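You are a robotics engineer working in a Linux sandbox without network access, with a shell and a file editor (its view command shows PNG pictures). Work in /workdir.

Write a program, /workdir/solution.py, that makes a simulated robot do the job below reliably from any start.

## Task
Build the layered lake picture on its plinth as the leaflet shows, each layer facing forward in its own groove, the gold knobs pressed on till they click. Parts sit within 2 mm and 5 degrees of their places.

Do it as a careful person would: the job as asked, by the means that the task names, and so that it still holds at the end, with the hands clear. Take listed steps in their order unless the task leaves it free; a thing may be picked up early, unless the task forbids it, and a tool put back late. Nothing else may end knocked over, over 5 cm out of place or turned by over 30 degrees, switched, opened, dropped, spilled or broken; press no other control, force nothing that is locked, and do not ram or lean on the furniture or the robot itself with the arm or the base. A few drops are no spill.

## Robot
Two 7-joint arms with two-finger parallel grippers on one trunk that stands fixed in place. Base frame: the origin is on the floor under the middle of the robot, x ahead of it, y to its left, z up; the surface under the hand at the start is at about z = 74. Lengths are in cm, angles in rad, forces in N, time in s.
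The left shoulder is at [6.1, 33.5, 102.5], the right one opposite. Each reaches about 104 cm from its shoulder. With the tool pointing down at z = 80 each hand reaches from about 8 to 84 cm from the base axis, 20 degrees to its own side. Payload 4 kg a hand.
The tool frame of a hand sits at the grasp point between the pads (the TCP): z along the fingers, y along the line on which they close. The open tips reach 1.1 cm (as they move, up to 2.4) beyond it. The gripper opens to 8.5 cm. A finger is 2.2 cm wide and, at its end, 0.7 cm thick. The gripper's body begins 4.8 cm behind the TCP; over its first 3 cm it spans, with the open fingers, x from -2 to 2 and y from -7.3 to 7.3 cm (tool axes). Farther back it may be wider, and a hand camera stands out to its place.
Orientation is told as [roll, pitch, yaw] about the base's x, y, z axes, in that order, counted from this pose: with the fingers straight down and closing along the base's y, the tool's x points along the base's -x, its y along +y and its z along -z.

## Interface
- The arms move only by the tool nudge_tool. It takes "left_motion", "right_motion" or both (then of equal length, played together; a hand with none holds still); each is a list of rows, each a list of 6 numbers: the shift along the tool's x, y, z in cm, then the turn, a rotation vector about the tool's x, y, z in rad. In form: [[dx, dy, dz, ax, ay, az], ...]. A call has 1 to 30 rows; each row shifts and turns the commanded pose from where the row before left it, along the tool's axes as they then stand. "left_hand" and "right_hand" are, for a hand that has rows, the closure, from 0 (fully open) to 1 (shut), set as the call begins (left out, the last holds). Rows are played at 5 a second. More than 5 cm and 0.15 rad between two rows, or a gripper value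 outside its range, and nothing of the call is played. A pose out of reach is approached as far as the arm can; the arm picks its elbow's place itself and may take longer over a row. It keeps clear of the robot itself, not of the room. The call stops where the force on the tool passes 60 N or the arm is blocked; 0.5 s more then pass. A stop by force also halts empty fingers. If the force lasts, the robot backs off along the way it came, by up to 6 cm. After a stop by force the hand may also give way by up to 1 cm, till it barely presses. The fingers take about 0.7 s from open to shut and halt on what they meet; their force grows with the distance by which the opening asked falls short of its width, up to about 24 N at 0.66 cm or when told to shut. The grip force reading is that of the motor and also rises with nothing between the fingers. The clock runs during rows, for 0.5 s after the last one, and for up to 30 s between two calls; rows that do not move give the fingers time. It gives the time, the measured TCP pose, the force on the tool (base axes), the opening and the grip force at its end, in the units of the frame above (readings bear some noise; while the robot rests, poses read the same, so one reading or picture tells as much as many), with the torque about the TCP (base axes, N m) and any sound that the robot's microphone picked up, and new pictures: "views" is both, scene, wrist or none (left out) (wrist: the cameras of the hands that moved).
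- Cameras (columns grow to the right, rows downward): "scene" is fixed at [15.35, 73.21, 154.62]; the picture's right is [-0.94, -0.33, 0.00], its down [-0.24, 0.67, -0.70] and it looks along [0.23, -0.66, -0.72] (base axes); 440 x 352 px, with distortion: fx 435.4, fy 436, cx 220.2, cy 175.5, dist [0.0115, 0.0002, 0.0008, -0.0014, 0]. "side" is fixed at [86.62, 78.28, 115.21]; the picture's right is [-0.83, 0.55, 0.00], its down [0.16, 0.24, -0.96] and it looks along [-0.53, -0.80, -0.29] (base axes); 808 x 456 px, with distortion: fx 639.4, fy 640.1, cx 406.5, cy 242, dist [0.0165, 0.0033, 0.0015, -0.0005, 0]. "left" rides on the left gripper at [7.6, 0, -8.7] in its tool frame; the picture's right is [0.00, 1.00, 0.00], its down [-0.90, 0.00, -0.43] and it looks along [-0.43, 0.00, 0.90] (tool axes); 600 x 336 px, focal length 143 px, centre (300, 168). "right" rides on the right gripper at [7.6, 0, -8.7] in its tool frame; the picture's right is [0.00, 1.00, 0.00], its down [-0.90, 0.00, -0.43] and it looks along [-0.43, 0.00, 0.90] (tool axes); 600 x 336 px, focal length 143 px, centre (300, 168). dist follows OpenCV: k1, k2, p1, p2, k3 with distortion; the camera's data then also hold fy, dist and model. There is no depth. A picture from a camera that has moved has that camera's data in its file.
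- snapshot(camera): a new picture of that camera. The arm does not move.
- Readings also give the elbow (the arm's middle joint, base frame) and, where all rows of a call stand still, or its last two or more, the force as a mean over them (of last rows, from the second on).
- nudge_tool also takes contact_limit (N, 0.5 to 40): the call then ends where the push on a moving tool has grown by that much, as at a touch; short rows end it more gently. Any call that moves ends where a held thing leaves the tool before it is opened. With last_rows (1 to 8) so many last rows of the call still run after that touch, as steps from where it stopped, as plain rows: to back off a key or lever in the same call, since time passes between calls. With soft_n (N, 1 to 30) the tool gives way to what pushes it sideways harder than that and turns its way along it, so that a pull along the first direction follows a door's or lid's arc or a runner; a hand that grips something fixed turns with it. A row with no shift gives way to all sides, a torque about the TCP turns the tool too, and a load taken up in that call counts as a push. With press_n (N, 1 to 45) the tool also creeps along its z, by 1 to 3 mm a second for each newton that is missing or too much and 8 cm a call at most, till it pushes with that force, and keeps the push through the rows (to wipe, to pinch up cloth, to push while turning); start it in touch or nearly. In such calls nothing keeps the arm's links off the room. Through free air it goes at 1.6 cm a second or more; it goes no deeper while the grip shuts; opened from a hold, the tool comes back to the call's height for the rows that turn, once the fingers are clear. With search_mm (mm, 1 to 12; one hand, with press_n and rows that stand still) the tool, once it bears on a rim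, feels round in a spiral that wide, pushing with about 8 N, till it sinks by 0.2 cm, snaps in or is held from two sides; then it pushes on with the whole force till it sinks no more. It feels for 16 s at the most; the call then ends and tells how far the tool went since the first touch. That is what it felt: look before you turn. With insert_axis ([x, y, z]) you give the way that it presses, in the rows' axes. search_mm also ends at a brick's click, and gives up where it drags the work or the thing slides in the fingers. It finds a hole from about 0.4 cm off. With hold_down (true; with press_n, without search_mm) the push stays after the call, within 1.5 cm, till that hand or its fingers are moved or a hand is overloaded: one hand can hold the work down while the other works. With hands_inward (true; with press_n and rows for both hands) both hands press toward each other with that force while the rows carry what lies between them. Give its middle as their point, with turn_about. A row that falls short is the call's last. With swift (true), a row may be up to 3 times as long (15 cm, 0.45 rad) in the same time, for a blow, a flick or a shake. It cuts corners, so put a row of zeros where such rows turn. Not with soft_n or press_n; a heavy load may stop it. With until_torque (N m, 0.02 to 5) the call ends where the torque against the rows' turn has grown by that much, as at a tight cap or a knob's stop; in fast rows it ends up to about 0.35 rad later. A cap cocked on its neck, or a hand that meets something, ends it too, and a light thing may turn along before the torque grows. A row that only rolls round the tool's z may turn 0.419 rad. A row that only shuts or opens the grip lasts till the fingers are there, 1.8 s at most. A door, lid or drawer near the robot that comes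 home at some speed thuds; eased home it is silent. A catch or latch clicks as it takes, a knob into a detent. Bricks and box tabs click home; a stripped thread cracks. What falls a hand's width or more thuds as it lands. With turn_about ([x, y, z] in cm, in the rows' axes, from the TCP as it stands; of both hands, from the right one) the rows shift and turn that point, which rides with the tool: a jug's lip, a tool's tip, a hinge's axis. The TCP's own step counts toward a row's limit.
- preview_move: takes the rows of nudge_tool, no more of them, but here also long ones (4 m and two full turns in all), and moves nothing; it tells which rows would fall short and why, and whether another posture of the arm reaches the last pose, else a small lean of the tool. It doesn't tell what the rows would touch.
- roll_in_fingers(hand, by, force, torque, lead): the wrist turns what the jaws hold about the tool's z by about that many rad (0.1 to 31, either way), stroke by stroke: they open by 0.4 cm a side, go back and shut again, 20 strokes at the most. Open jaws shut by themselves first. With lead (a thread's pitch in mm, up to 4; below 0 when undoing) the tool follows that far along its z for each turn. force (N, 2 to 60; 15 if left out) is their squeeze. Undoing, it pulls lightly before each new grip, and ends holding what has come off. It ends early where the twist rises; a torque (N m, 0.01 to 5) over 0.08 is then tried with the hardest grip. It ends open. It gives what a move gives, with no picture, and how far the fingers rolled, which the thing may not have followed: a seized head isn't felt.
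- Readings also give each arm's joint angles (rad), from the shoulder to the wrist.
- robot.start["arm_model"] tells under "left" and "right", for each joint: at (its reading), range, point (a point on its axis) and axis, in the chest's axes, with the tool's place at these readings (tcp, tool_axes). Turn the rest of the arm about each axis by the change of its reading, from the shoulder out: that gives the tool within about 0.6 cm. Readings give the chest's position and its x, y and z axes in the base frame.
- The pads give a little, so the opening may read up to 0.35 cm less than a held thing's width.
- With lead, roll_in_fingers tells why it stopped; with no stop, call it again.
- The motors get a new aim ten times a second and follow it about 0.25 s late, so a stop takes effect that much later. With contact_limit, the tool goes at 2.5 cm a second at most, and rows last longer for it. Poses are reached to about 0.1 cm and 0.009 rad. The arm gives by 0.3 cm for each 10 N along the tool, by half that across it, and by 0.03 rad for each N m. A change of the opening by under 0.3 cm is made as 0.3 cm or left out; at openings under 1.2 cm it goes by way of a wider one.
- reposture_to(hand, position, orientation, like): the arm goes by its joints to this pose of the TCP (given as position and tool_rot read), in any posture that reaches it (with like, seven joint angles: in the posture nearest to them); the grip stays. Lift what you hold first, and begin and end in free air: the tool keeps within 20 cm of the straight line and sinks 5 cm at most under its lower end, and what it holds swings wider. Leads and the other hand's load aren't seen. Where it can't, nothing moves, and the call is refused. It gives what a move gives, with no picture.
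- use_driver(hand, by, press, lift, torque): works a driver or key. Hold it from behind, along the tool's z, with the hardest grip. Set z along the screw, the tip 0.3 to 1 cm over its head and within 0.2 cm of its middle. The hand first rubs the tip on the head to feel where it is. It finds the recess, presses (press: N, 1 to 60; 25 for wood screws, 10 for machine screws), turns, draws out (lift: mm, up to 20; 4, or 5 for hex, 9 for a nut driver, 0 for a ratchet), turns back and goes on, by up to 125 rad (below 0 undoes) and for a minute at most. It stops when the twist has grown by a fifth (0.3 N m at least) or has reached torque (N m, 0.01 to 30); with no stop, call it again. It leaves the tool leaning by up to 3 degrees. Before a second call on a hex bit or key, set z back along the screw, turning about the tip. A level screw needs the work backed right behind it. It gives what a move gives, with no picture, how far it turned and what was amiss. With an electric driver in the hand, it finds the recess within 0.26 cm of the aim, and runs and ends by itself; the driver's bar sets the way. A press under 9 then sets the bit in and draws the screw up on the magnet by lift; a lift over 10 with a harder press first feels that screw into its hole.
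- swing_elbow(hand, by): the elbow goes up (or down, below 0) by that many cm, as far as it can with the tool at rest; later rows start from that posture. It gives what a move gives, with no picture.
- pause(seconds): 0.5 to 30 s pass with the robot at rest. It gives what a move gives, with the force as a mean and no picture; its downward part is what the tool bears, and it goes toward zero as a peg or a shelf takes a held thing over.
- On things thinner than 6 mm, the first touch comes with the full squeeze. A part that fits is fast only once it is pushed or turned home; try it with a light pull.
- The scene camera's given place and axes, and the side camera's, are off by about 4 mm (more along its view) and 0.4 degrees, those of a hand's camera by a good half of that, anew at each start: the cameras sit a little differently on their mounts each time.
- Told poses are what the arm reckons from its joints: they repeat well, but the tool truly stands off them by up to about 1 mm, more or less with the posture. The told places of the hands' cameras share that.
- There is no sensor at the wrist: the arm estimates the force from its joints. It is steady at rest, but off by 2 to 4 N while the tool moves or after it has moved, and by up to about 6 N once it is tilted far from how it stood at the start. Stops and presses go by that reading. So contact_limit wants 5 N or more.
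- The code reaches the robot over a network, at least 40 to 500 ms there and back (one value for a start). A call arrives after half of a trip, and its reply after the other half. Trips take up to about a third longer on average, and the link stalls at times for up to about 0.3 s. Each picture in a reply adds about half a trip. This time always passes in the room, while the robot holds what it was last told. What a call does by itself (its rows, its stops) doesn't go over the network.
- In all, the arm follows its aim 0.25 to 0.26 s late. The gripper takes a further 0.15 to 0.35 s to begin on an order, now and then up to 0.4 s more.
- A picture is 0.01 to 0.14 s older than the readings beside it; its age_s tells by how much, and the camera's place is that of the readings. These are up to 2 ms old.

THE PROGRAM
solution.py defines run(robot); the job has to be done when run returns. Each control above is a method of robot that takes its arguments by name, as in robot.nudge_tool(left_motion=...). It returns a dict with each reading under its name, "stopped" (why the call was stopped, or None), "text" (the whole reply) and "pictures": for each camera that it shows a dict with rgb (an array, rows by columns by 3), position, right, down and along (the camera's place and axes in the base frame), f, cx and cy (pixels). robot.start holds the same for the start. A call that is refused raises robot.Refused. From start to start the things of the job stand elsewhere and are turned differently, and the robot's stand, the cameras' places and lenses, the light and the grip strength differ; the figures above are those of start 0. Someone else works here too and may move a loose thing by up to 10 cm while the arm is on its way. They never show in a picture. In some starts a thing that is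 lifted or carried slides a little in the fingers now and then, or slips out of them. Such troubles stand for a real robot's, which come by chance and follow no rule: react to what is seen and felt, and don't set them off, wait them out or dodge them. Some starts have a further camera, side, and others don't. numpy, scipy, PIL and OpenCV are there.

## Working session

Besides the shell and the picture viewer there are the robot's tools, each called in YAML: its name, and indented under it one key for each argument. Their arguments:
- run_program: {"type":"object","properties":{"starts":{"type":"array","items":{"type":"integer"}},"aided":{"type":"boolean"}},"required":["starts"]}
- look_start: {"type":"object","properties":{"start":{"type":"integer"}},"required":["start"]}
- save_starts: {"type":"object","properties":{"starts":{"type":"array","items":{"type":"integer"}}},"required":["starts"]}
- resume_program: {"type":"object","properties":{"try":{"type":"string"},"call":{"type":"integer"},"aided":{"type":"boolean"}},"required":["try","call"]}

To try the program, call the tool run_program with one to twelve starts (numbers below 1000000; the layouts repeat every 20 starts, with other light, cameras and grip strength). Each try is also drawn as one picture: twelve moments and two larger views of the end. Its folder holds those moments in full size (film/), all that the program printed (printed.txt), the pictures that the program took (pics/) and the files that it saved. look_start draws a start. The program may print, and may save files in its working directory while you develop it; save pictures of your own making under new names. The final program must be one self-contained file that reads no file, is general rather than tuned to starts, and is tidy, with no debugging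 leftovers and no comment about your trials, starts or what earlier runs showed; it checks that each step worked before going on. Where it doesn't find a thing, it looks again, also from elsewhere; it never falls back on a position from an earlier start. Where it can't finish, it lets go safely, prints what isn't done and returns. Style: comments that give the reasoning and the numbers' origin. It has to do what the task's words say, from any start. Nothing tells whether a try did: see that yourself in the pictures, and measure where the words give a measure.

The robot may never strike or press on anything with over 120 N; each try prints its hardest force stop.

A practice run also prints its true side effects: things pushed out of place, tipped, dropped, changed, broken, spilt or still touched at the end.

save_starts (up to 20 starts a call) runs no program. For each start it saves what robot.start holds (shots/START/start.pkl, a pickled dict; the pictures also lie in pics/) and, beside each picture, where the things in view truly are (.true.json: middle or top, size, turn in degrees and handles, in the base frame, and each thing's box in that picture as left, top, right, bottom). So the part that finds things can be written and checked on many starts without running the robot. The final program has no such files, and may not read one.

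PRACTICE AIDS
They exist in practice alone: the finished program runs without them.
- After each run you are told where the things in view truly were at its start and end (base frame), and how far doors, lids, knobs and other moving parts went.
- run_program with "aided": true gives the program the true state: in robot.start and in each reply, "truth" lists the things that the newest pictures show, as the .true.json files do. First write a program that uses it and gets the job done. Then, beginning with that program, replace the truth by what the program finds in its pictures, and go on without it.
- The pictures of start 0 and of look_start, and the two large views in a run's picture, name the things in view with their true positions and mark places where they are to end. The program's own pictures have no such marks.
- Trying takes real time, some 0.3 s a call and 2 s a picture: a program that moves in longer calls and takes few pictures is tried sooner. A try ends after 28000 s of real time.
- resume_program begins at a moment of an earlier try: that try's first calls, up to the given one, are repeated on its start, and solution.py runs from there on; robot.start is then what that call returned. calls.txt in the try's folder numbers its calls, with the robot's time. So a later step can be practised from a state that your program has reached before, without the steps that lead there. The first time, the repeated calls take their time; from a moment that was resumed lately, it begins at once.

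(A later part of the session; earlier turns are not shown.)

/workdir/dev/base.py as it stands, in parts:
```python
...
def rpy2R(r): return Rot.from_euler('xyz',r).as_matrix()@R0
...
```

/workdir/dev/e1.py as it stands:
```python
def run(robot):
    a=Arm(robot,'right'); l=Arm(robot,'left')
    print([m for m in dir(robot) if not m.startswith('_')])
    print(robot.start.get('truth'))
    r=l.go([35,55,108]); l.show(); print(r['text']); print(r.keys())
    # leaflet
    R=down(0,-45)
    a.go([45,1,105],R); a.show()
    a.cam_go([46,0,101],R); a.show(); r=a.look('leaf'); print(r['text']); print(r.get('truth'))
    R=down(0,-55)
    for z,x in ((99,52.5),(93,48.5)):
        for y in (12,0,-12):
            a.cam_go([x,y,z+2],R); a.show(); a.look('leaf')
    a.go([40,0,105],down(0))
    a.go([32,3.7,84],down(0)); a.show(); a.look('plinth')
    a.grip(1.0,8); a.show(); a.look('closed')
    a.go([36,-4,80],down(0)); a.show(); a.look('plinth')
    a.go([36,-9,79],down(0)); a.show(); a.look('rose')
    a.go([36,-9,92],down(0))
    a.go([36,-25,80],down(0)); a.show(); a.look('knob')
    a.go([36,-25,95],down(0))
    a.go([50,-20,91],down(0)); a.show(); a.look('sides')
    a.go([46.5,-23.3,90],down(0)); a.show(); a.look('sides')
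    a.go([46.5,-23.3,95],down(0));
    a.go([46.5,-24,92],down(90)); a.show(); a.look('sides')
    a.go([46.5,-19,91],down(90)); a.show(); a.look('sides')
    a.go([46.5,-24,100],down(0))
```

run_program:
  starts: [0]
  aided: true

```text
start 0: the program crashed; ended at 6 s after 4 calls; force stops 0; side effects: none; picture: runs/002_start0/film.png
truly, at the start (base frame, cm): picture plinth middle [31.8, 3.7, 75.2], turned 86.0 degrees; grooved frame side middle [46.5, -16.3, 81.5], turned -90.0 degrees; grooved frame side middle [46.5, -23.3, 81.5], turned -90.0 degrees; window mount middle [30.7, 27.7, 79.6], turned -92.0 degrees; reeds layer middle [38.2, 27.5, 79.6], turned -92.0 degrees; boat layer middle [45.8, 27.3, 79.6], turned -92.0 degrees; lake layer middle [26.9, 27.8, 79.6], turned -92.0 degrees; pines layer middle [49.6, 27.2, 79.6], turned -92.0 degrees; mountain layer middle [34.5, 27.6, 79.6], turned -92.0 degrees; sky layer middle [42.0, 27.4, 79.6], turned -92.0 degrees; open top plate middle [39.0, -31.3, 75.9], turned 0.0 degrees; pegged paper rose middle [27.6, -26.4, 76.1], turned -43.0 degrees; pegged paper rose middle [32.4, -9.2, 75.3], turned 166.0 degrees; gold knob middle [38.6, -25.0, 75.8], turned -116.0 degrees; gold knob middle [32.4, -25.3, 75.8], turned 178.0 degrees; picture layer board middle [38.2, 27.5, 75.0], turned -92.0 degrees
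truly, at the end (base frame, cm): picture plinth middle [31.8, 3.7, 75.2], turned 86.0 degrees; grooved frame side middle [46.5, -16.3, 81.5], turned -90.0 degrees; grooved frame side middle [46.5, -23.3, 81.5], turned -90.0 degrees; window mount middle [30.7, 27.7, 79.6], turned -92.0 degrees; reeds layer middle [38.2, 27.5, 79.6], turned -92.0 degrees; boat layer middle [45.8, 27.3, 79.6], turned -92.0 degrees; lake layer middle [26.9, 27.8, 79.6], turned -92.0 degrees; pines layer middle [49.6, 27.2, 79.6], turned -92.0 degrees; mountain layer middle [34.5, 27.6, 79.6], turned -92.0 degrees; sky layer middle [42.0, 27.4, 79.6], turned -92.0 degrees; open top plate middle [39.0, -31.3, 75.9], turned 0.0 degrees; pegged paper rose middle [27.6, -26.4, 76.1], turned -43.0 degrees; pegged paper rose middle [32.4, -9.2, 75.3], turned 166.0 degrees; gold knob middle [38.6, -25.0, 75.8], turned -116.0 degrees; gold knob middle [32.4, -25.3, 75.8], turned 178.0 degrees; lake picture leaflet middle [72.9, 3.7, 87.3], turned -88.0 degrees
, 75.0], 'size': [25.0, 28.0, 2.0], 'yaw': -92.0, 'tilt': 0, 'foot_top_z': [74.0, 76.0]}]
 left [ 34.9   55.05 108.  ] [ 0.   -0.17  0.  ] F [ 0.8 -0.4  0. ] w 8.53 0.0 q [0.019, 0.141, 0.794, 1.634, -0.105, 1.407, -2.356] 1.9
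time_s: 1.9
left_position: [34.9, 55.05, 108.0]
left_tool_rot: [0.0, -0.003, 0.0]
left_force: [0.8, -0.4, 0.0]
left_moment: [0.16, 0.08, 0.06]
left_gripper_width: 8.53
left_gripper_force: 0.0
left_joint angles: [0.019, 0.141, 0.794, 1.634, -0.105, 1.407, -2.356]
left_elbow: [12.41, 33.61, 144.1]
right_position: [37.57, 1.67, 107.85]
right_tool_rot: [0.002, 0.0, 0.0]
right_force: [0.4, -0.4, -0.6]
right_moment: [0.15, 0.13, -0.06]
right_gripper_width: 8.53
right_gripper_force: 0.0
right_joint angles: [0.843, 0.379, 0.021, 1.281, -0.009, 1.482, 2.32]
right_elbow: [16.7, -21.8, 141.6]
left joints allow a turn about the tool's z of: [5.411, -0.698]
chest position: [-0.01, -0.01, 102.49]
chest axes: [[1.0, 0.0, 0.0], [0.0, 1.0, 0.0], [0.0, 0.0, 1.0]]
dict_keys(['stopped', 'text', 'time_s', 'left_position', 'left_tool_rot', 'left_force', 'left_moment', 'left_gripper_width', 'left_gripper_force', 'left_joint angles', 'left_elbow', 'right_position', 'right_tool_rot', 'right_force', 'right_moment', 'right_gripper_width', 'right_gripper_force', 'right_joint angles', 'right_elbow', "left joints allow a turn about the tool's z of", 'chest position', 'chest axes', 'truth', 'pictures'])
 right [ 44.97   1.04 105.03] [  0.17 -44.69  -0.06] F [-0.1  0.7 -1.8] w 8.53 0.0 q [1.333, 0.267, 0.295, 1.848, 0.866, 0.813, 1.531] 3.7
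 right [ 5.7610e+01 -1.0000e-02  1.0026e+02] [  0.11 -45.21  -0.23] F [ 1.6  1.  -1.9] w 8.53 0.1 q [1.054, 0.466, 0.312, 1.733, 0.862, 0.548, 1.663] 5.5
Traceback (most recent call last):
  File "solution.py", line 50, in run
    a.cam_go([46,0,101],R); a.show(); r=a.look('leaf'); print(r['text']); print(r.get('truth'))
                                        ~~~~~~^^^^^^^^
  File "solution.py", line 35, in look
    r=s.robot.snapshot(camera=cam or s.side); s.upd(r)
                                              ~~~~~^^^
  File "solution.py", line 12, in upd
    s.r=r; s.p=np.array(r[s.side+'_position'],float); s.R=rpy2R(r[s.side+'_tool_rot'])
                        ~^^^^^^^^^^^^^^^^^^^^
KeyError: 'right_position'
```

```bash
cd /workdir; sed -i "s/r=s.robot.snapshot(camera=cam or s.side); s.upd(r)/r=s.robot.snapshot(camera=cam or s.side); r['p']=s.p; r['R']=s.R; r['w']=s.w/" dev/base.py; sed -i "s/    print(robot.start.get('truth'))//; s/print(r.get('truth'))/print(r.keys())/" dev/e1.py; cat dev/base.py dev/e1.py > solution.py
```

```text
(no output)
```

run_program:
  starts: [0]
  aided: true

```text
start 0: the program ran to its end; ended at 52 s after 39 calls; force stops 0; side effects: none; picture: runs/003_start0/film.png
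truly, at the start (base frame, cm): picture plinth middle [31.8, 3.7, 75.2], turned 86.0 degrees; grooved frame side middle [46.5, -16.3, 81.5], turned -90.0 degrees; grooved frame side middle [46.5, -23.3, 81.5], turned -90.0 degrees; window mount middle [30.7, 27.7, 79.6], turned -92.0 degrees; reeds layer middle [38.2, 27.5, 79.6], turned -92.0 degrees; boat layer middle [45.8, 27.3, 79.6], turned -92.0 degrees; lake layer middle [26.9, 27.8, 79.6], turned -92.0 degrees; pines layer middle [49.6, 27.2, 79.6], turned -92.0 degrees; mountain layer middle [34.5, 27.6, 79.6], turned -92.0 degrees; sky layer middle [42.0, 27.4, 79.6], turned -92.0 degrees; open top plate middle [39.0, -31.3, 75.9], turned 0.0 degrees; pegged paper rose middle [27.6, -26.4, 76.1], turned -43.0 degrees; pegged paper rose middle [32.4, -9.2, 75.3], turned 166.0 degrees; gold knob middle [38.6, -25.0, 75.8], turned -116.0 degrees; gold knob middle [32.4, -25.3, 75.8], turned 178.0 degrees; picture layer board middle [38.2, 27.5, 75.0], turned -92.0 degrees
truly, at the end (base frame, cm): picture plinth middle [31.8, 3.7, 75.2], turned 86.0 degrees; grooved frame side middle [46.5, -16.3, 81.5], turned -90.0 degrees; grooved frame side middle [46.5, -23.3, 81.5], turned -90.0 degrees; window mount middle [30.7, 27.7, 79.6], turned -92.0 degrees; reeds layer middle [38.2, 27.5, 79.6], turned -92.0 degrees; boat layer middle [45.8, 27.3, 79.6], turned -92.0 degrees; lake layer middle [26.9, 27.8, 79.6], turned -92.0 degrees; pines layer middle [49.6, 27.2, 79.6], turned -92.0 degrees; mountain layer middle [34.5, 27.6, 79.6], turned -92.0 degrees; sky layer middle [42.0, 27.4, 79.6], turned -92.0 degrees; open top plate middle [39.0, -31.3, 75.9], turned 0.0 degrees; pegged paper rose middle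 [27.6, -26.4, 76.1], turned -43.0 degrees; pegged paper rose middle [32.4, -9.2, 75.3], turned 166.0 degrees; gold knob middle [38.6, -25.0, 75.8], turned -116.0 degrees; gold knob middle [32.4, -25.3, 75.8], turned 178.0 degrees; picture frame board middle [39.0, -23.5, 75.2], turned -90.0 degrees
allow a turn about the tool's z of", 'chest position', 'chest axes', 'truth', 'pictures'])
 right [ 44.96   1.06 105.02] [  0.11 -44.69  -0.06] F [ 0.   0.6 -1.8] w 8.53 0.0 q [1.333, 0.267, 0.293, 1.848, 0.864, 0.815, 1.531] 3.7
 right [5.7620e+01 2.0000e-02 1.0028e+02] [  0.   -45.21  -0.23] F [ 1.5  0.8 -1.7] w 8.53 0.1 q [1.052, 0.466, 0.311, 1.731, 0.86, 0.55, 1.667] 5.3
taken
dict_keys(['stopped', 'text', 'taken', 'truth', 'pictures', 'p', 'R', 'w'])
 right [ 63.83  11.99 102.17] [ -0.52 -54.89   0.4 ] F [0.5 0.6 0.2] w 8.53 0.1 q [1.134, 0.726, 0.351, 1.337, 0.881, 0.668, 1.613] 7.2
 right [ 6.4050e+01 -4.0000e-02  1.0222e+02] [  0.29 -55.41  -0.  ] F [ 1.1  1.6 -2.2] w 8.53 0.1 q [1.15, 0.565, 0.55, 1.707, 1.091, 0.38, 1.433] 9.0
 right [ 63.97 -11.99 102.25] [ -0.11 -54.72   0.29] F [ 1.5  1.  -2.4] w 8.53 0.1 q [1.271, 0.529, 1.005, 1.957, 1.426, -0.005, 1.171] 10.8
 right [60.08 12.04 96.29] [  0.11 -55.18  -0.11] F [ 0.6  2.7 -2.2] w 8.53 0.1 q [1.281, 0.782, 0.483, 1.499, 0.963, 0.555, 1.368] 14.2
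 right [60.03 -0.1  96.19] [  0.23 -55.18  -0.11] F [ 0.4  0.8 -2.5] w 8.53 0.1 q [1.379, 0.689, 0.799, 1.869, 1.312, 0.223, 1.028] 16.2
 right [ 59.87 -11.82  96.21] [ -0.17 -54.83   0.17] F [ 1.5  1.3 -3.1] w 8.53 0.1 q [1.515, 0.93, 1.456, 2.136, 1.093, -0.459, 1.237] 19.0
 right [31.95  3.71 83.91] [0.   0.11 0.  ] F [-0.3 -1.3 -0.4] w 8.53 0.1 q [1.674, 0.911, 1.244, 1.82, 2.187, -1.164, -0.098] 25.6
 right [31.97  3.71 83.94] [0.11 0.11 0.  ] F [-0.3 -1.3 -0.5] w 0.0 19.5 q [1.674, 0.911, 1.244, 1.82, 2.187, -1.164, -0.098] 29.2
 right [35.96 -4.   80.01] [0.17 0.23 0.  ] F [-0.1  1.1 -1.4] w 0.0 19.4 q [1.489, 0.92, 1.182, 1.963, 2.11, -1.038, 0.19] 30.9
 right [36.06 -8.97 79.07] [-0.29 -0.11 -0.11] F [ 0.4 -1.4 -1.4] w 0.0 19.6 q [1.417, 0.89, 1.162, 2.073, 2.091, -0.955, 0.34] 32.1
 right [ 35.97 -25.06  80.  ] [0.23 0.   0.11] F [ 1.3  0.8 -1.4] w 0.0 19.6 q [1.042, 0.733, 1.152, 2.307, 2.11, -0.798, 0.853] 36.1
 right [ 49.97 -20.    91.  ] [0. 0. 0.] F [-1.8 -0.8 -2.9] w 0.0 19.3 q [1.016, 0.782, 1.265, 1.702, 2.36, -1.264, 0.431] 40.8
 right [ 46.59 -23.36  90.  ] [0.   0.11 0.  ] F [ 0.3  0.5 -1.4] w 0.0 19.8 q [1.028, 0.724, 1.286, 1.855, 2.381, -1.173, 0.527] 42.9
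 right [ 46.53 -23.99  91.98] [ 0.4   0.29 89.78] F [ 0.1  0.7 -0.7] w 0.0 19.3 q [0.846, 0.506, 0.908, 1.82, 2.693, -1.045, 1.803] 47.2
 right [ 46.46 -18.95  91.03] [-0.11  0.29 90.13] F [-1.  -0.4 -0.7] w 0.0 19.3 q [0.932, 0.538, 0.878, 1.799, 2.67, -1.028, 1.702] 48.5
```

```bash
cd /workdir; ls runs/*; ls runs/003*/pics runs/003*/film; cat runs/003*/calls.txt
```

```text
runs/002_start0:
calls.txt
film
film.png
pics
printed.txt
solution.py

runs/003_start0:
calls.txt
film
film.png
log.pkl
pics
printed.txt
solution.py
runs/003_start0/film:
00_0s.png
01_5s.png
02_11s.png
03_11s.png
04_16s.png
05_23s.png
06_29s.png
07_36s.png
08_43s.png
09_43s.png
10_49s.png
11_52s.png

runs/003_start0/pics:
000_left.json
000_left.png
000_right.json
000_right.png
000_scene.json
000_scene.png
000_side.json
000_side.png
005_right.json
005_right.png
007_right.json
007_right.png
009_right.json
009_right.png
012_right.json
012_right.png
014_right.json
014_right.png
017_right.json
017_right.png
019_right.json
019_right.png
023_right.json
023_right.png
026_right.json
026_right.png
028_right.json
028_right.png
030_right.json
030_right.png
034_right.json
034_right.png
037_right.json
037_right.png
040_right.json
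040_right.png
043_right.json
043_right.png
046_right.json
046_right.png
1 1.9 s nudge_tool
2 3.7 s nudge_tool
3 5.3 s nudge_tool
4 5.5 s snapshot
5 7.2 s nudge_tool
6 7.3 s snapshot
7 9.0 s nudge_tool
8 9.2 s snapshot
9 10.8 s nudge_tool
10 10.9 s snapshot
11 14.2 s nudge_tool
12 14.3 s snapshot
13 16.2 s nudge_tool
14 16.4 s snapshot
15 19.0 s nudge_tool
16 19.1 s snapshot
17 23.2 s nudge_tool
18 25.6 s nudge_tool
19 25.7 s snapshot
20 29.2 s nudge_tool
21 29.4 s snapshot
22 30.9 s nudge_tool
23 31.0 s snapshot
24 32.1 s nudge_tool
25 32.3 s snapshot
26 34.1 s nudge_tool
27 36.1 s nudge_tool
28 36.2 s snapshot
29 38.2 s nudge_tool
30 40.8 s nudge_tool
31 41.0 s snapshot
32 42.9 s nudge_tool
33 43.0 s snapshot
34 44.1 s nudge_tool
35 47.2 s nudge_tool
36 47.4 s snapshot
37 48.5 s nudge_tool
38 48.6 s snapshot
39 51.8 s nudge_tool
```

```bash
cd /workdir; cat > dev/mont.py <<'EOF'
import sys,cv2,numpy as np
# usage: mont.py out scale cols rot [crop x0,y0,x1,y1|-] files...
out,sc,cols,rot,crop=sys.argv[1],float(sys.argv[2]),int(sys.argv[3]),int(sys.argv[4]),sys.argv[5]
ims=[]
for f in sys.argv[6:]:
    a=cv2.imread(f)
    if crop!='-':
        x0,y0,x1,y1=map(int,crop.split(','));a=a[y0:y1,x0:x1]
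    if rot:a=cv2.rotate(a,cv2.ROTATE_180)
    a=cv2.resize(a,None,fx=sc,fy=sc,interpolation=cv2.INTER_CUBIC if sc>=1 else cv2.INTER_AREA)
    cv2.putText(a,f.split('/')[-1][:-4],(4,14),0,0.5,(0,255,255),1)
    ims.append(a)
H=max(i.shape[0] for i in ims);W=max(i.shape[1] for i in ims)
ims=[cv2.copyMakeBorder(i,0,H-i.shape[0],0,W-i.shape[1],0) for i in ims]
while len(ims)%cols: ims.append(np.zeros_like(ims[0]))
cv2.imwrite(out,np.vstack([np.hstack(ims[r:r+cols]) for r in range(0,len(ims),cols)]))
EOF
P=runs/003_start0/pics; python3 dev/mont.py v/a.png 2.5 1 1 - $P/005_right.png;  python3 dev/mont.py v/b.png 1.35 2 1 - $P/007_right.png $P/014_right.png $P/009_right.png $P/017_right.png $P/012_right.png $P/019_right.png
```

```text
(no output)
```

View /workdir/v/a.png

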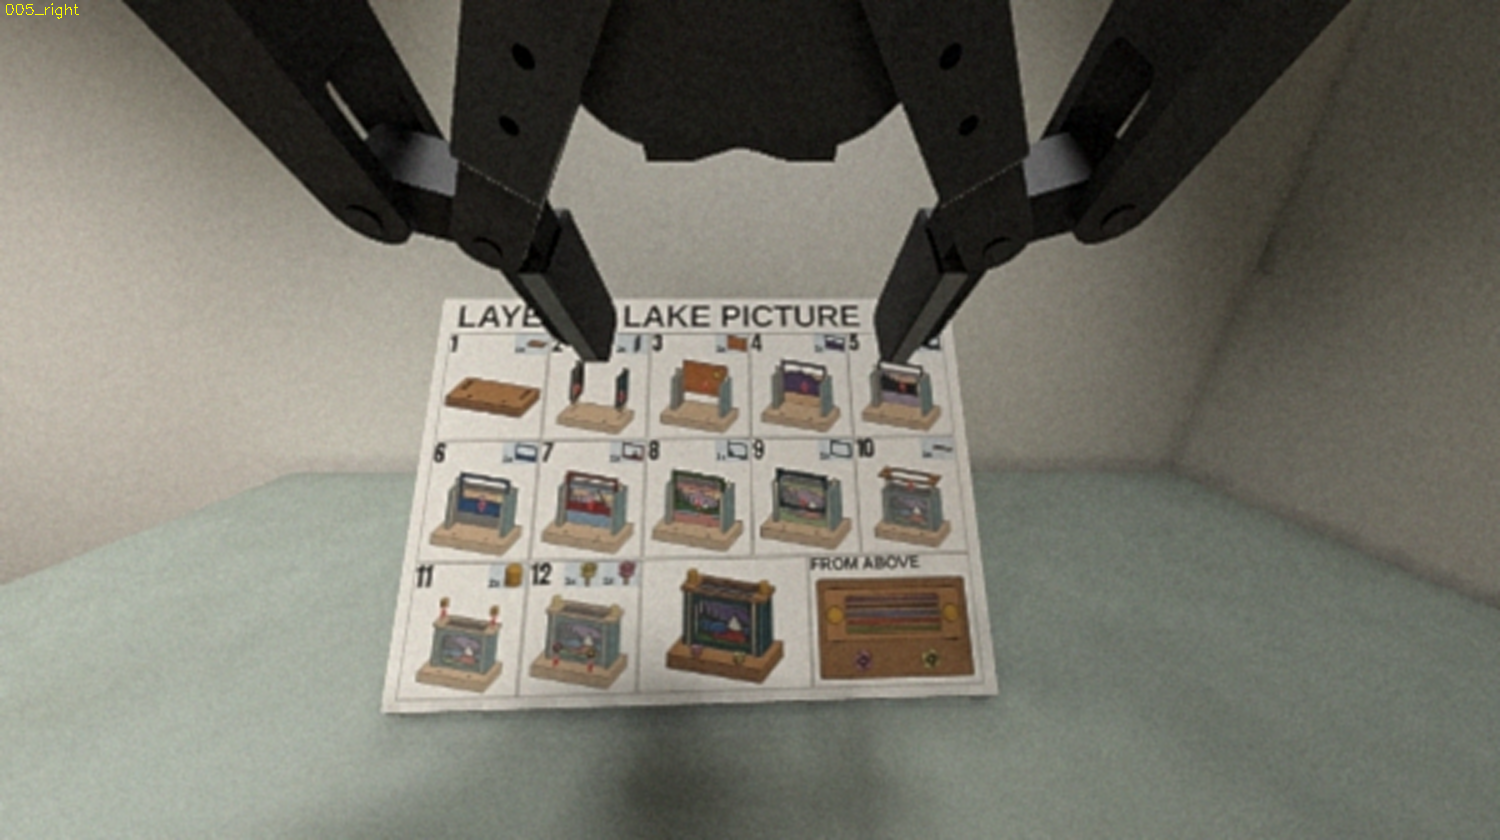

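View /workdir/v/b.png

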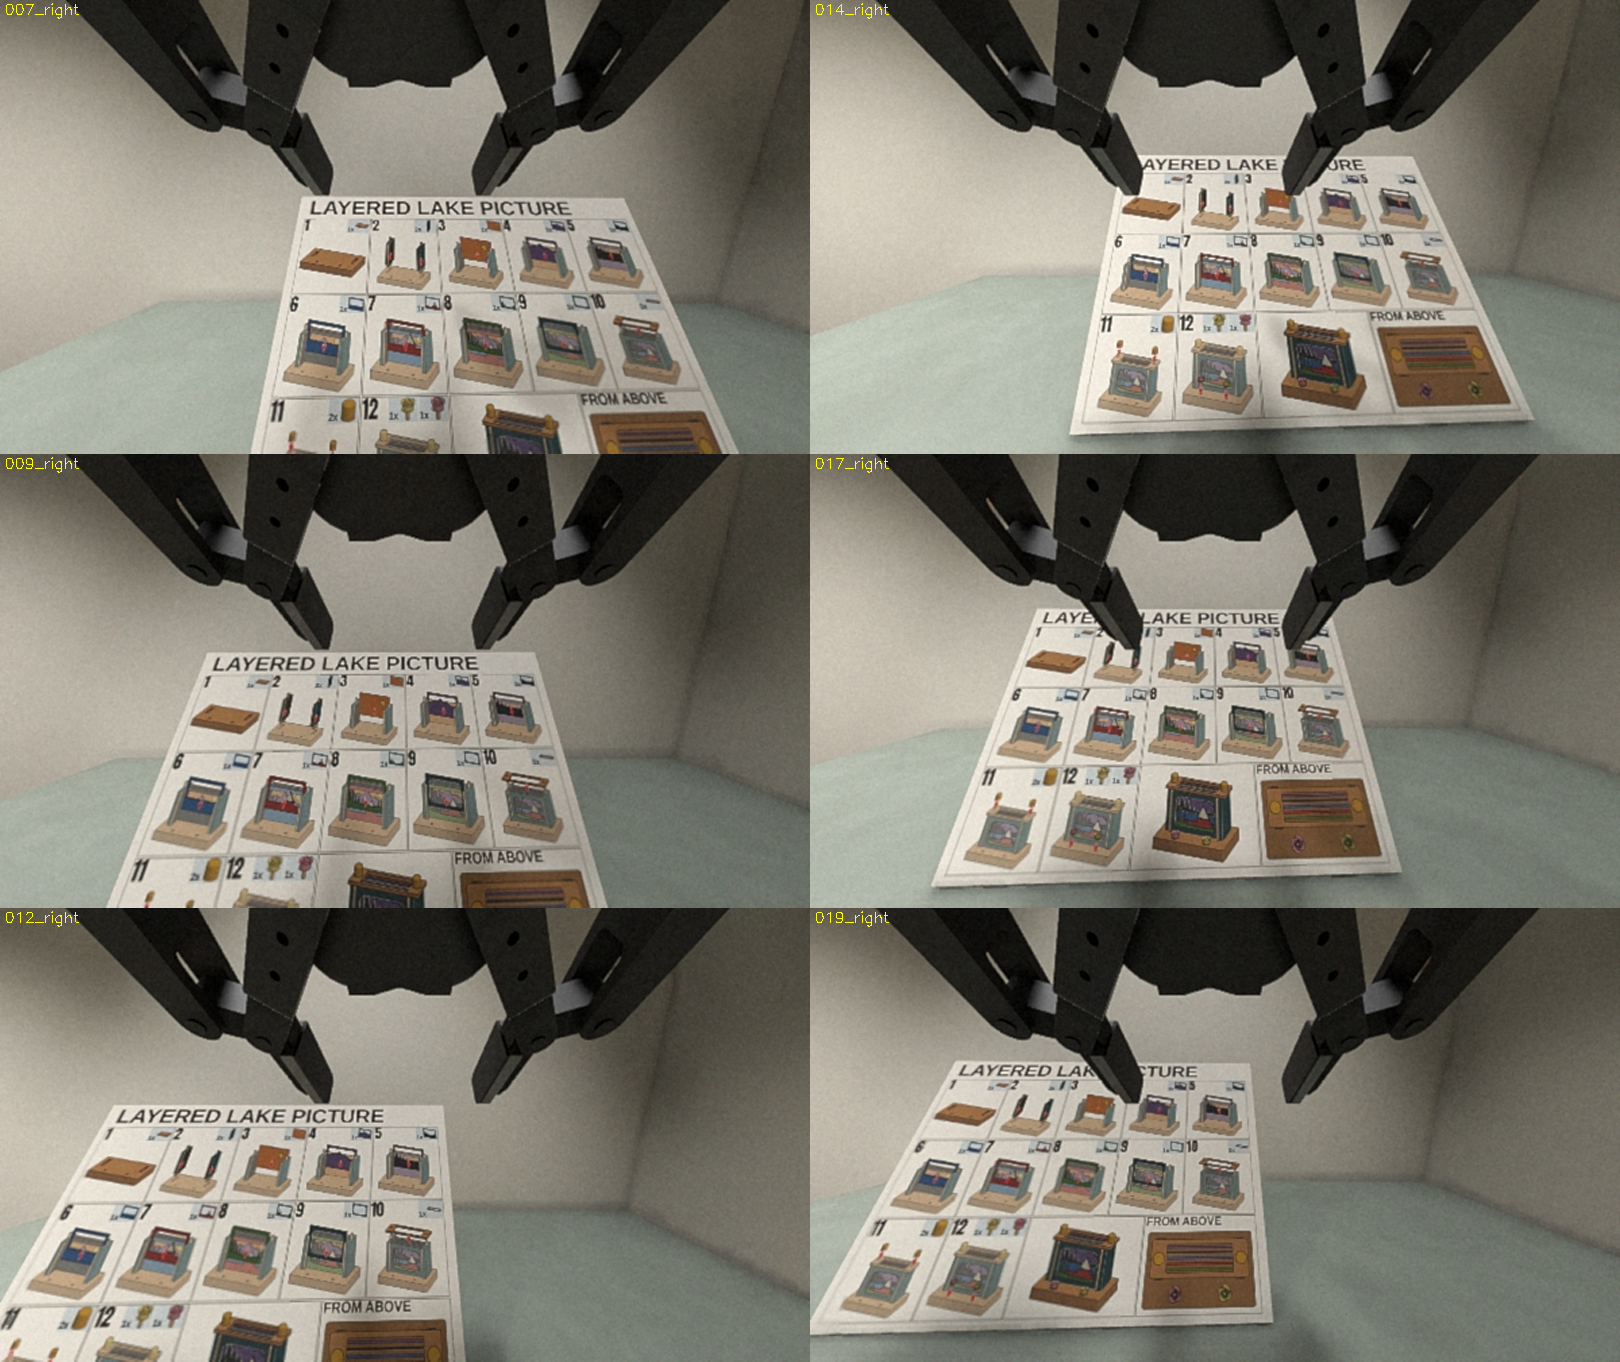

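View /workdir/runs/003_start0/film.png

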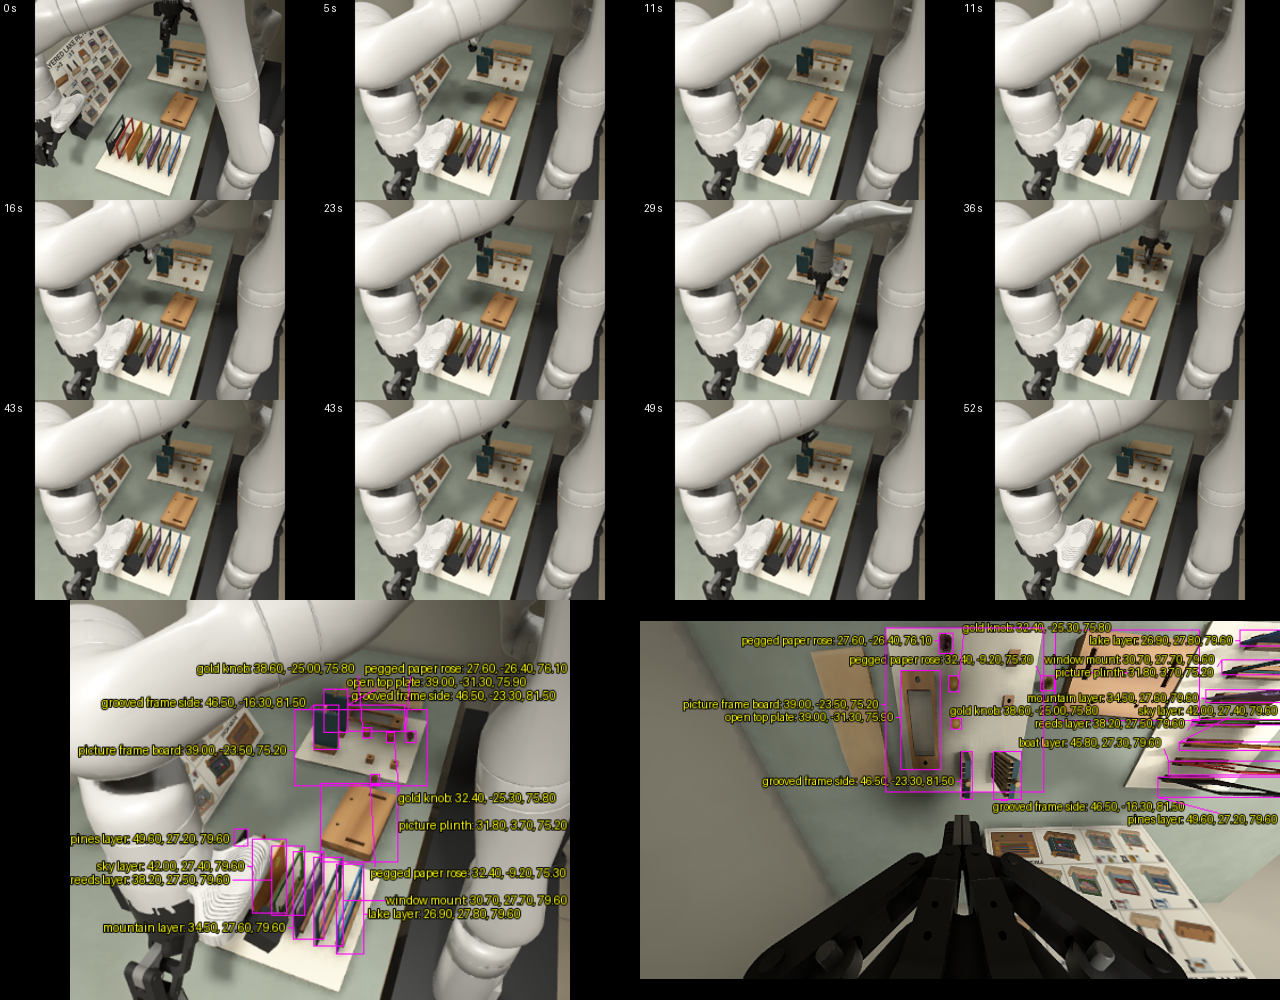

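```bash
cd /workdir; P=runs/003_start0/pics; python3 dev/mont.py v/a.png 7 1 1 90,10,330,120 $P/014_right.png;  python3 dev/mont.py v/b.png 1.35 2 0 - $P/023_right.png $P/028_right.png $P/030_right.png $P/034_right.png; python3 dev/mont.py v/c.png 3.3 2 0 180,20,420,240 $P/037_right.png $P/040_right.png $P/043_right.png $P/046_right.png
```

```text
(no output)
```

View /workdir/v/a.png

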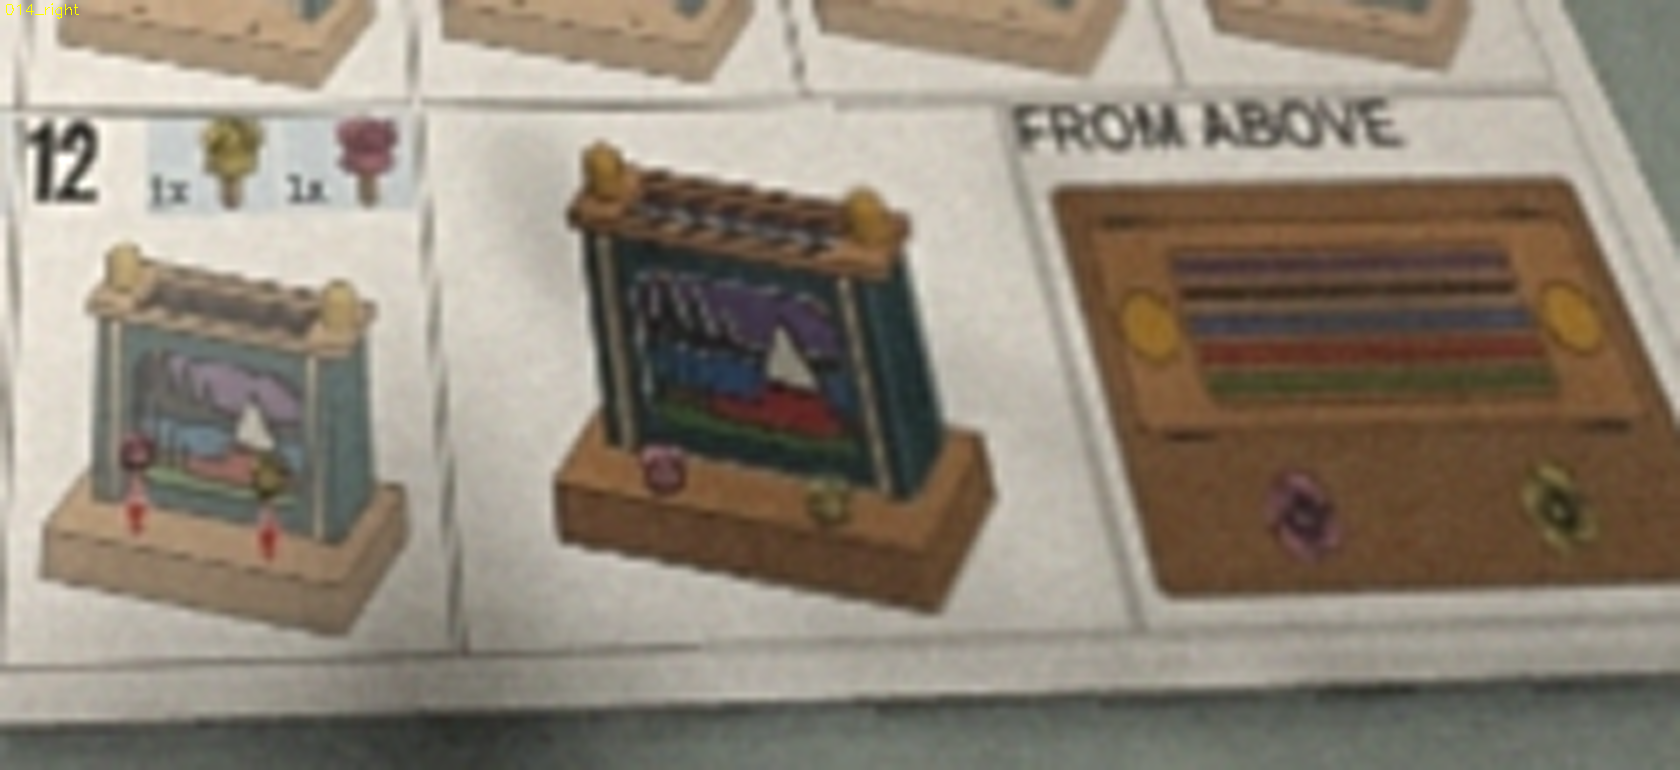

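View /workdir/v/b.png

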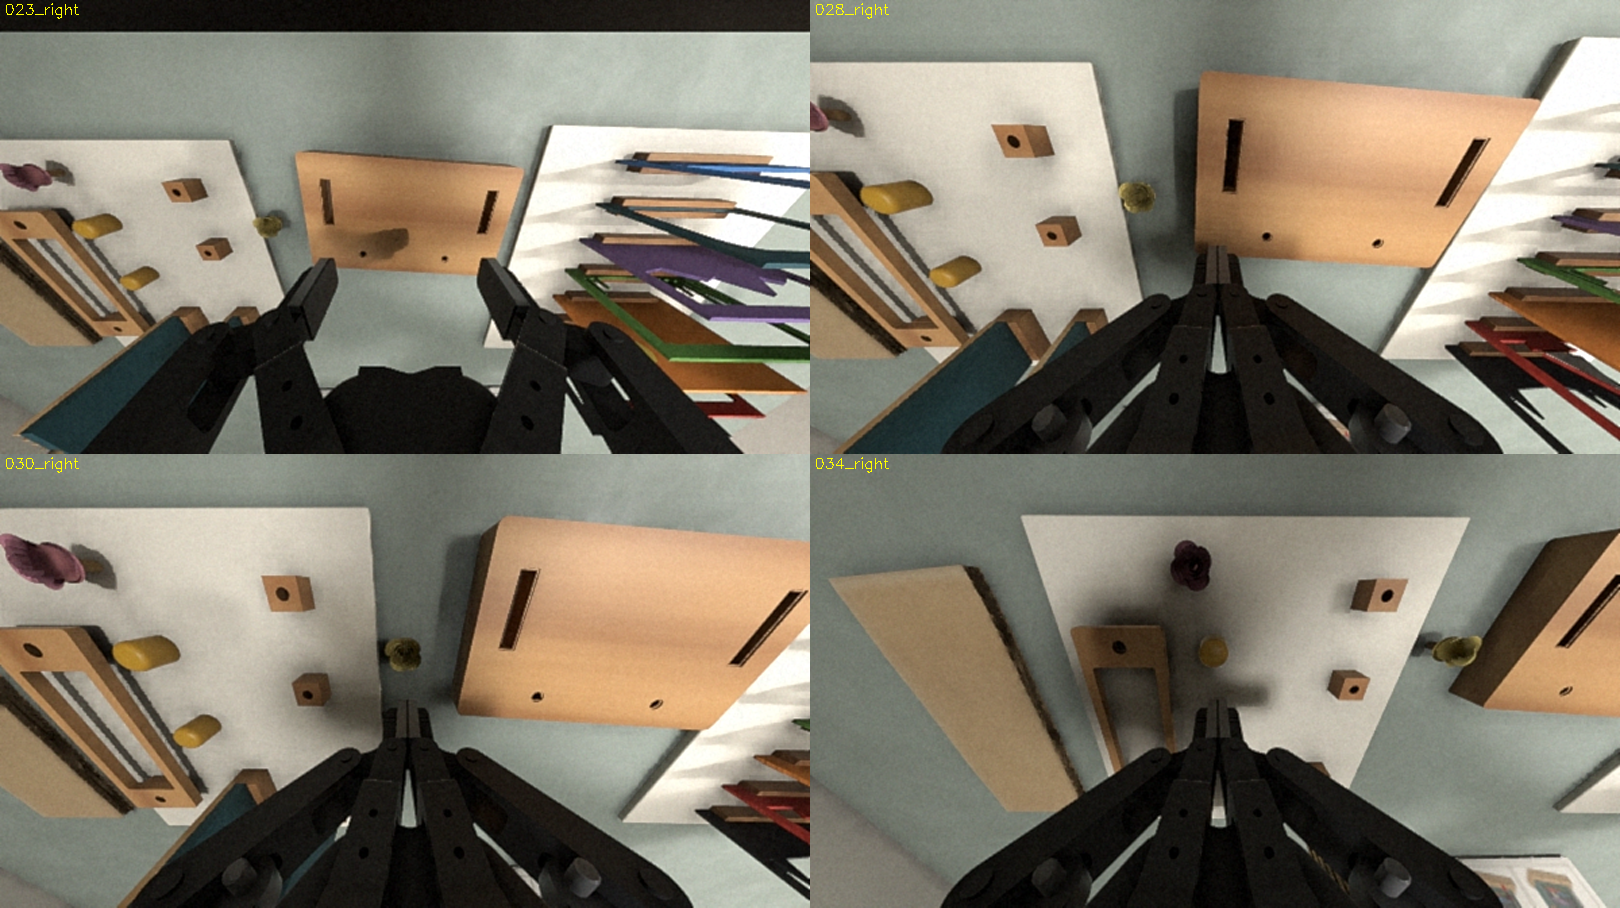

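View /workdir/v/c.png

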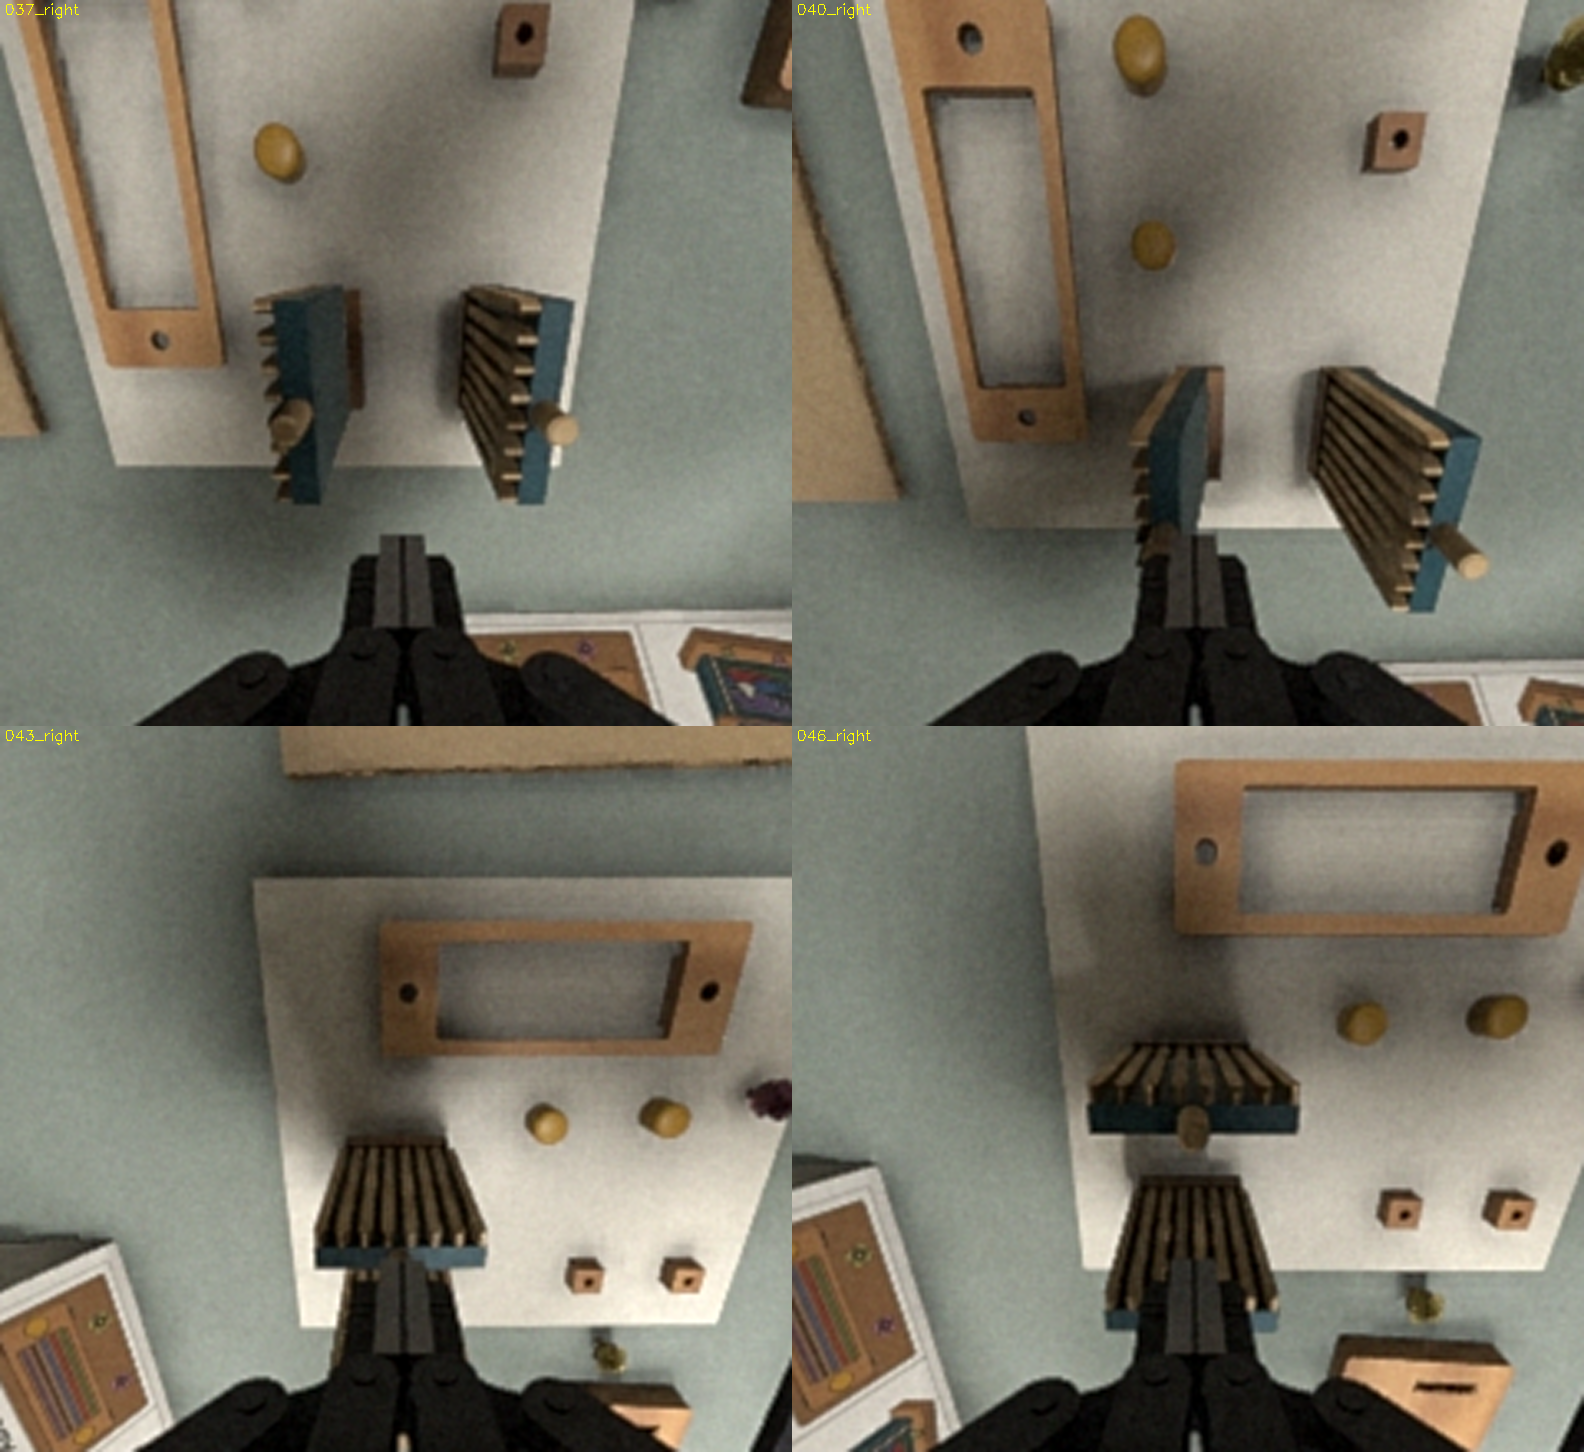

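```bash
cd /workdir; cat > dev/t1.py <<'EOF'
import sys; sys.path.insert(0,'dev')
from base import *
import json,glob
np.set_printoptions(suppress=True,precision=3,linewidth=200)
def rel(pic,p,R):
    C=np.array([pic['right'],pic['down'],pic['along']]).T
    return R.T@(pic['position']-p), np.degrees(Rot.from_matrix(R.T@C@np.array([[0,1,0],[-.9025,0,-.4307],[-.4307,0,.9025]])).as_rotvec())
for i in range(6):
    s=pickle.load(open(f'shots/{i}/start.pkl','rb'))
    print(i,*[rel(s['pictures'][a],np.array(s[a+'_position']),rpy2R(s[a+'_tool_rot'])) for a in('left','right')])
L=pickle.load(open('runs/003_start0/log.pkl','rb'))
for t,r in L: print(t,*rel(r['pictures']['right'],r['p'],r['R']),r['pictures']['right']['age_s'])
for i in range(20):
    T={}
    for f in glob.glob(f'shots/{i}/pics/*.true.json'):
        for t in json.load(open(f))['things']:
            T[(t['name'],tuple(t['centre']))]=t
    for k,t in T.items():
        if t['tilt'] : print(i,t['name'],t['centre'],t['size'],t['yaw'],t['tilt'],t['foot_top_z'],[k for k in t if k not in('name','centre','size','yaw','tilt','foot_top_z','box')])
EOF
python3 dev/t1.py
```

```text
0 (array([ 7.61,  0.05, -8.71]), array([ 0.001,  0.   , -0.03 ])) (array([ 7.5  , -0.032, -8.78 ]), array([ 0.092,  0.003, -0.05 ]))
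1 (array([ 7.573,  0.095, -8.705]), array([-0.013, -0.001, -0.058])) (array([ 7.52, -0.1 , -8.72]), array([ 0.035, -0.064,  0.02 ]))
2 (array([ 7.63, -0.06, -8.7 ]), array([ 0.045, -0.008, -0.056])) (array([ 7.552,  0.082, -8.805]), array([-0.05 ,  0.051, -0.01 ]))
3 (array([ 7.63 , -0.035, -8.72 ]), array([ 0.042, -0.033,  0.01 ])) (array([ 7.482,  0.072, -8.765]), array([-0.003, -0.006, -0.004]))
4 (array([ 7.66, -0.06, -8.7 ]), array([-0.025, -0.095,  0.096])) (array([ 7.51 ,  0.085, -8.78 ]), array([-0.003, -0.064,  0.075]))
5 (array([ 7.5  ,  0.027, -8.71 ]), array([0.044, 0.026, 0.098])) (array([ 7.68 , -0.038, -8.78 ]), array([-0.072,  0.064,  0.106]))
leaf [ 7.506 -0.136 -8.682] [-0.098 -0.013 -0.07 ] 0.117
leaf [ 7.499 -0.058 -8.7  ] [-0.185 -0.016 -0.104] 0.123
leaf [ 7.493 -0.057 -8.681] [-0.048 -0.053 -0.104] 0.095
leaf [ 7.466 -0.02  -8.682] [-0.017 -0.02  -0.028] 0.12
leaf [ 7.479 -0.045 -8.685] [-0.055 -0.012 -0.033] 0.095
leaf [ 7.471  0.002 -8.69 ] [ 0.053 -0.012 -0.027] 0.11
leaf [ 7.523 -0.052 -8.645] [ 0.018  0.109 -0.082] 0.125
plinth [ 7.498 -0.07  -8.745] [-0.023 -0.019 -0.03 ] 0.121
closed [ 7.507 -0.053 -8.735] [ 0.053 -0.02  -0.023] 0.116
plinth [ 7.505 -0.044 -8.77 ] [ 0.046 -0.114  0.007] 0.108
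rose [ 7.533 -0.019 -8.755] [ 0.104  0.04  -0.111] 0.114
knob [ 7.49 -0.   -8.73] [ 0.098 -0.026 -0.051] 0.101
sides [ 7.5  -0.06 -8.76] [ 0.076  0.051 -0.097] 0.125
sides [ 7.508 -0.05  -8.765] [ 0.056 -0.027 -0.075] 0.111
sides [ 7.624 -0.017 -8.772] [ 0.04   0.106 -0.002] 0.101
sides [ 7.614 -0.061 -8.732] [ 0.01   0.008 -0.107] 0.094
2 pegged paper rose [40.3, -16.8, 76.4] [2.4, 2.4, 2.6] 44.0 5 [74.9, 77.8] []
2 gold knob [27.4, -25.5, 74.9] [1.9, 1.9, 2.0] -102.0 90 [73.6, 76.2] []
2 gold knob [36.2, -9.6, 74.9] [1.9, 1.9, 2.0] 178.0 90 [73.8, 76.0] []
4 pegged paper rose [30.1, -19.9, 76.4] [2.4, 2.4, 2.6] -35.0 2 [75.0, 77.7] []
6 pegged paper rose [49.5, -9.8, 74.8] [2.4, 2.4, 2.6] 55.0 62 [72.9, 76.7] []
6 gold knob [56.9, -9.7, 74.9] [1.9, 1.9, 2.0] 174.0 90 [73.6, 76.2] []
6 gold knob [44.3, -9.8, 74.9] [1.9, 1.9, 2.0] -2.0 90 [73.8, 76.0] []
10 pegged paper rose [36.7, -18.5, 75.6] [2.4, 2.4, 2.6] -39.0 62 [73.7, 77.5] []
13 pegged paper rose [24.6, -17.7, 74.8] [2.4, 2.4, 2.6] -106.0 61 [72.8, 76.9] []
13 gold knob [22.9, -6.1, 74.9] [1.9, 1.9, 2.0] 84.0 87 [73.6, 76.2] []
15 pegged paper rose [38.9, -4.7, 74.8] [2.4, 2.4, 2.6] -22.0 62 [72.7, 76.9] []
15 gold knob [22.6, -10.1, 74.9] [1.9, 1.9, 2.0] 88.0 90 [73.8, 76.0] []
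16 gold knob [47.0, -19.1, 74.9] [1.9, 1.9, 2.0] -6.0 90 [73.8, 76.0] []
18 pegged paper rose [47.2, -12.1, 75.3] [2.4, 2.4, 2.6] -15.0 180 [74.0, 76.6] []
```

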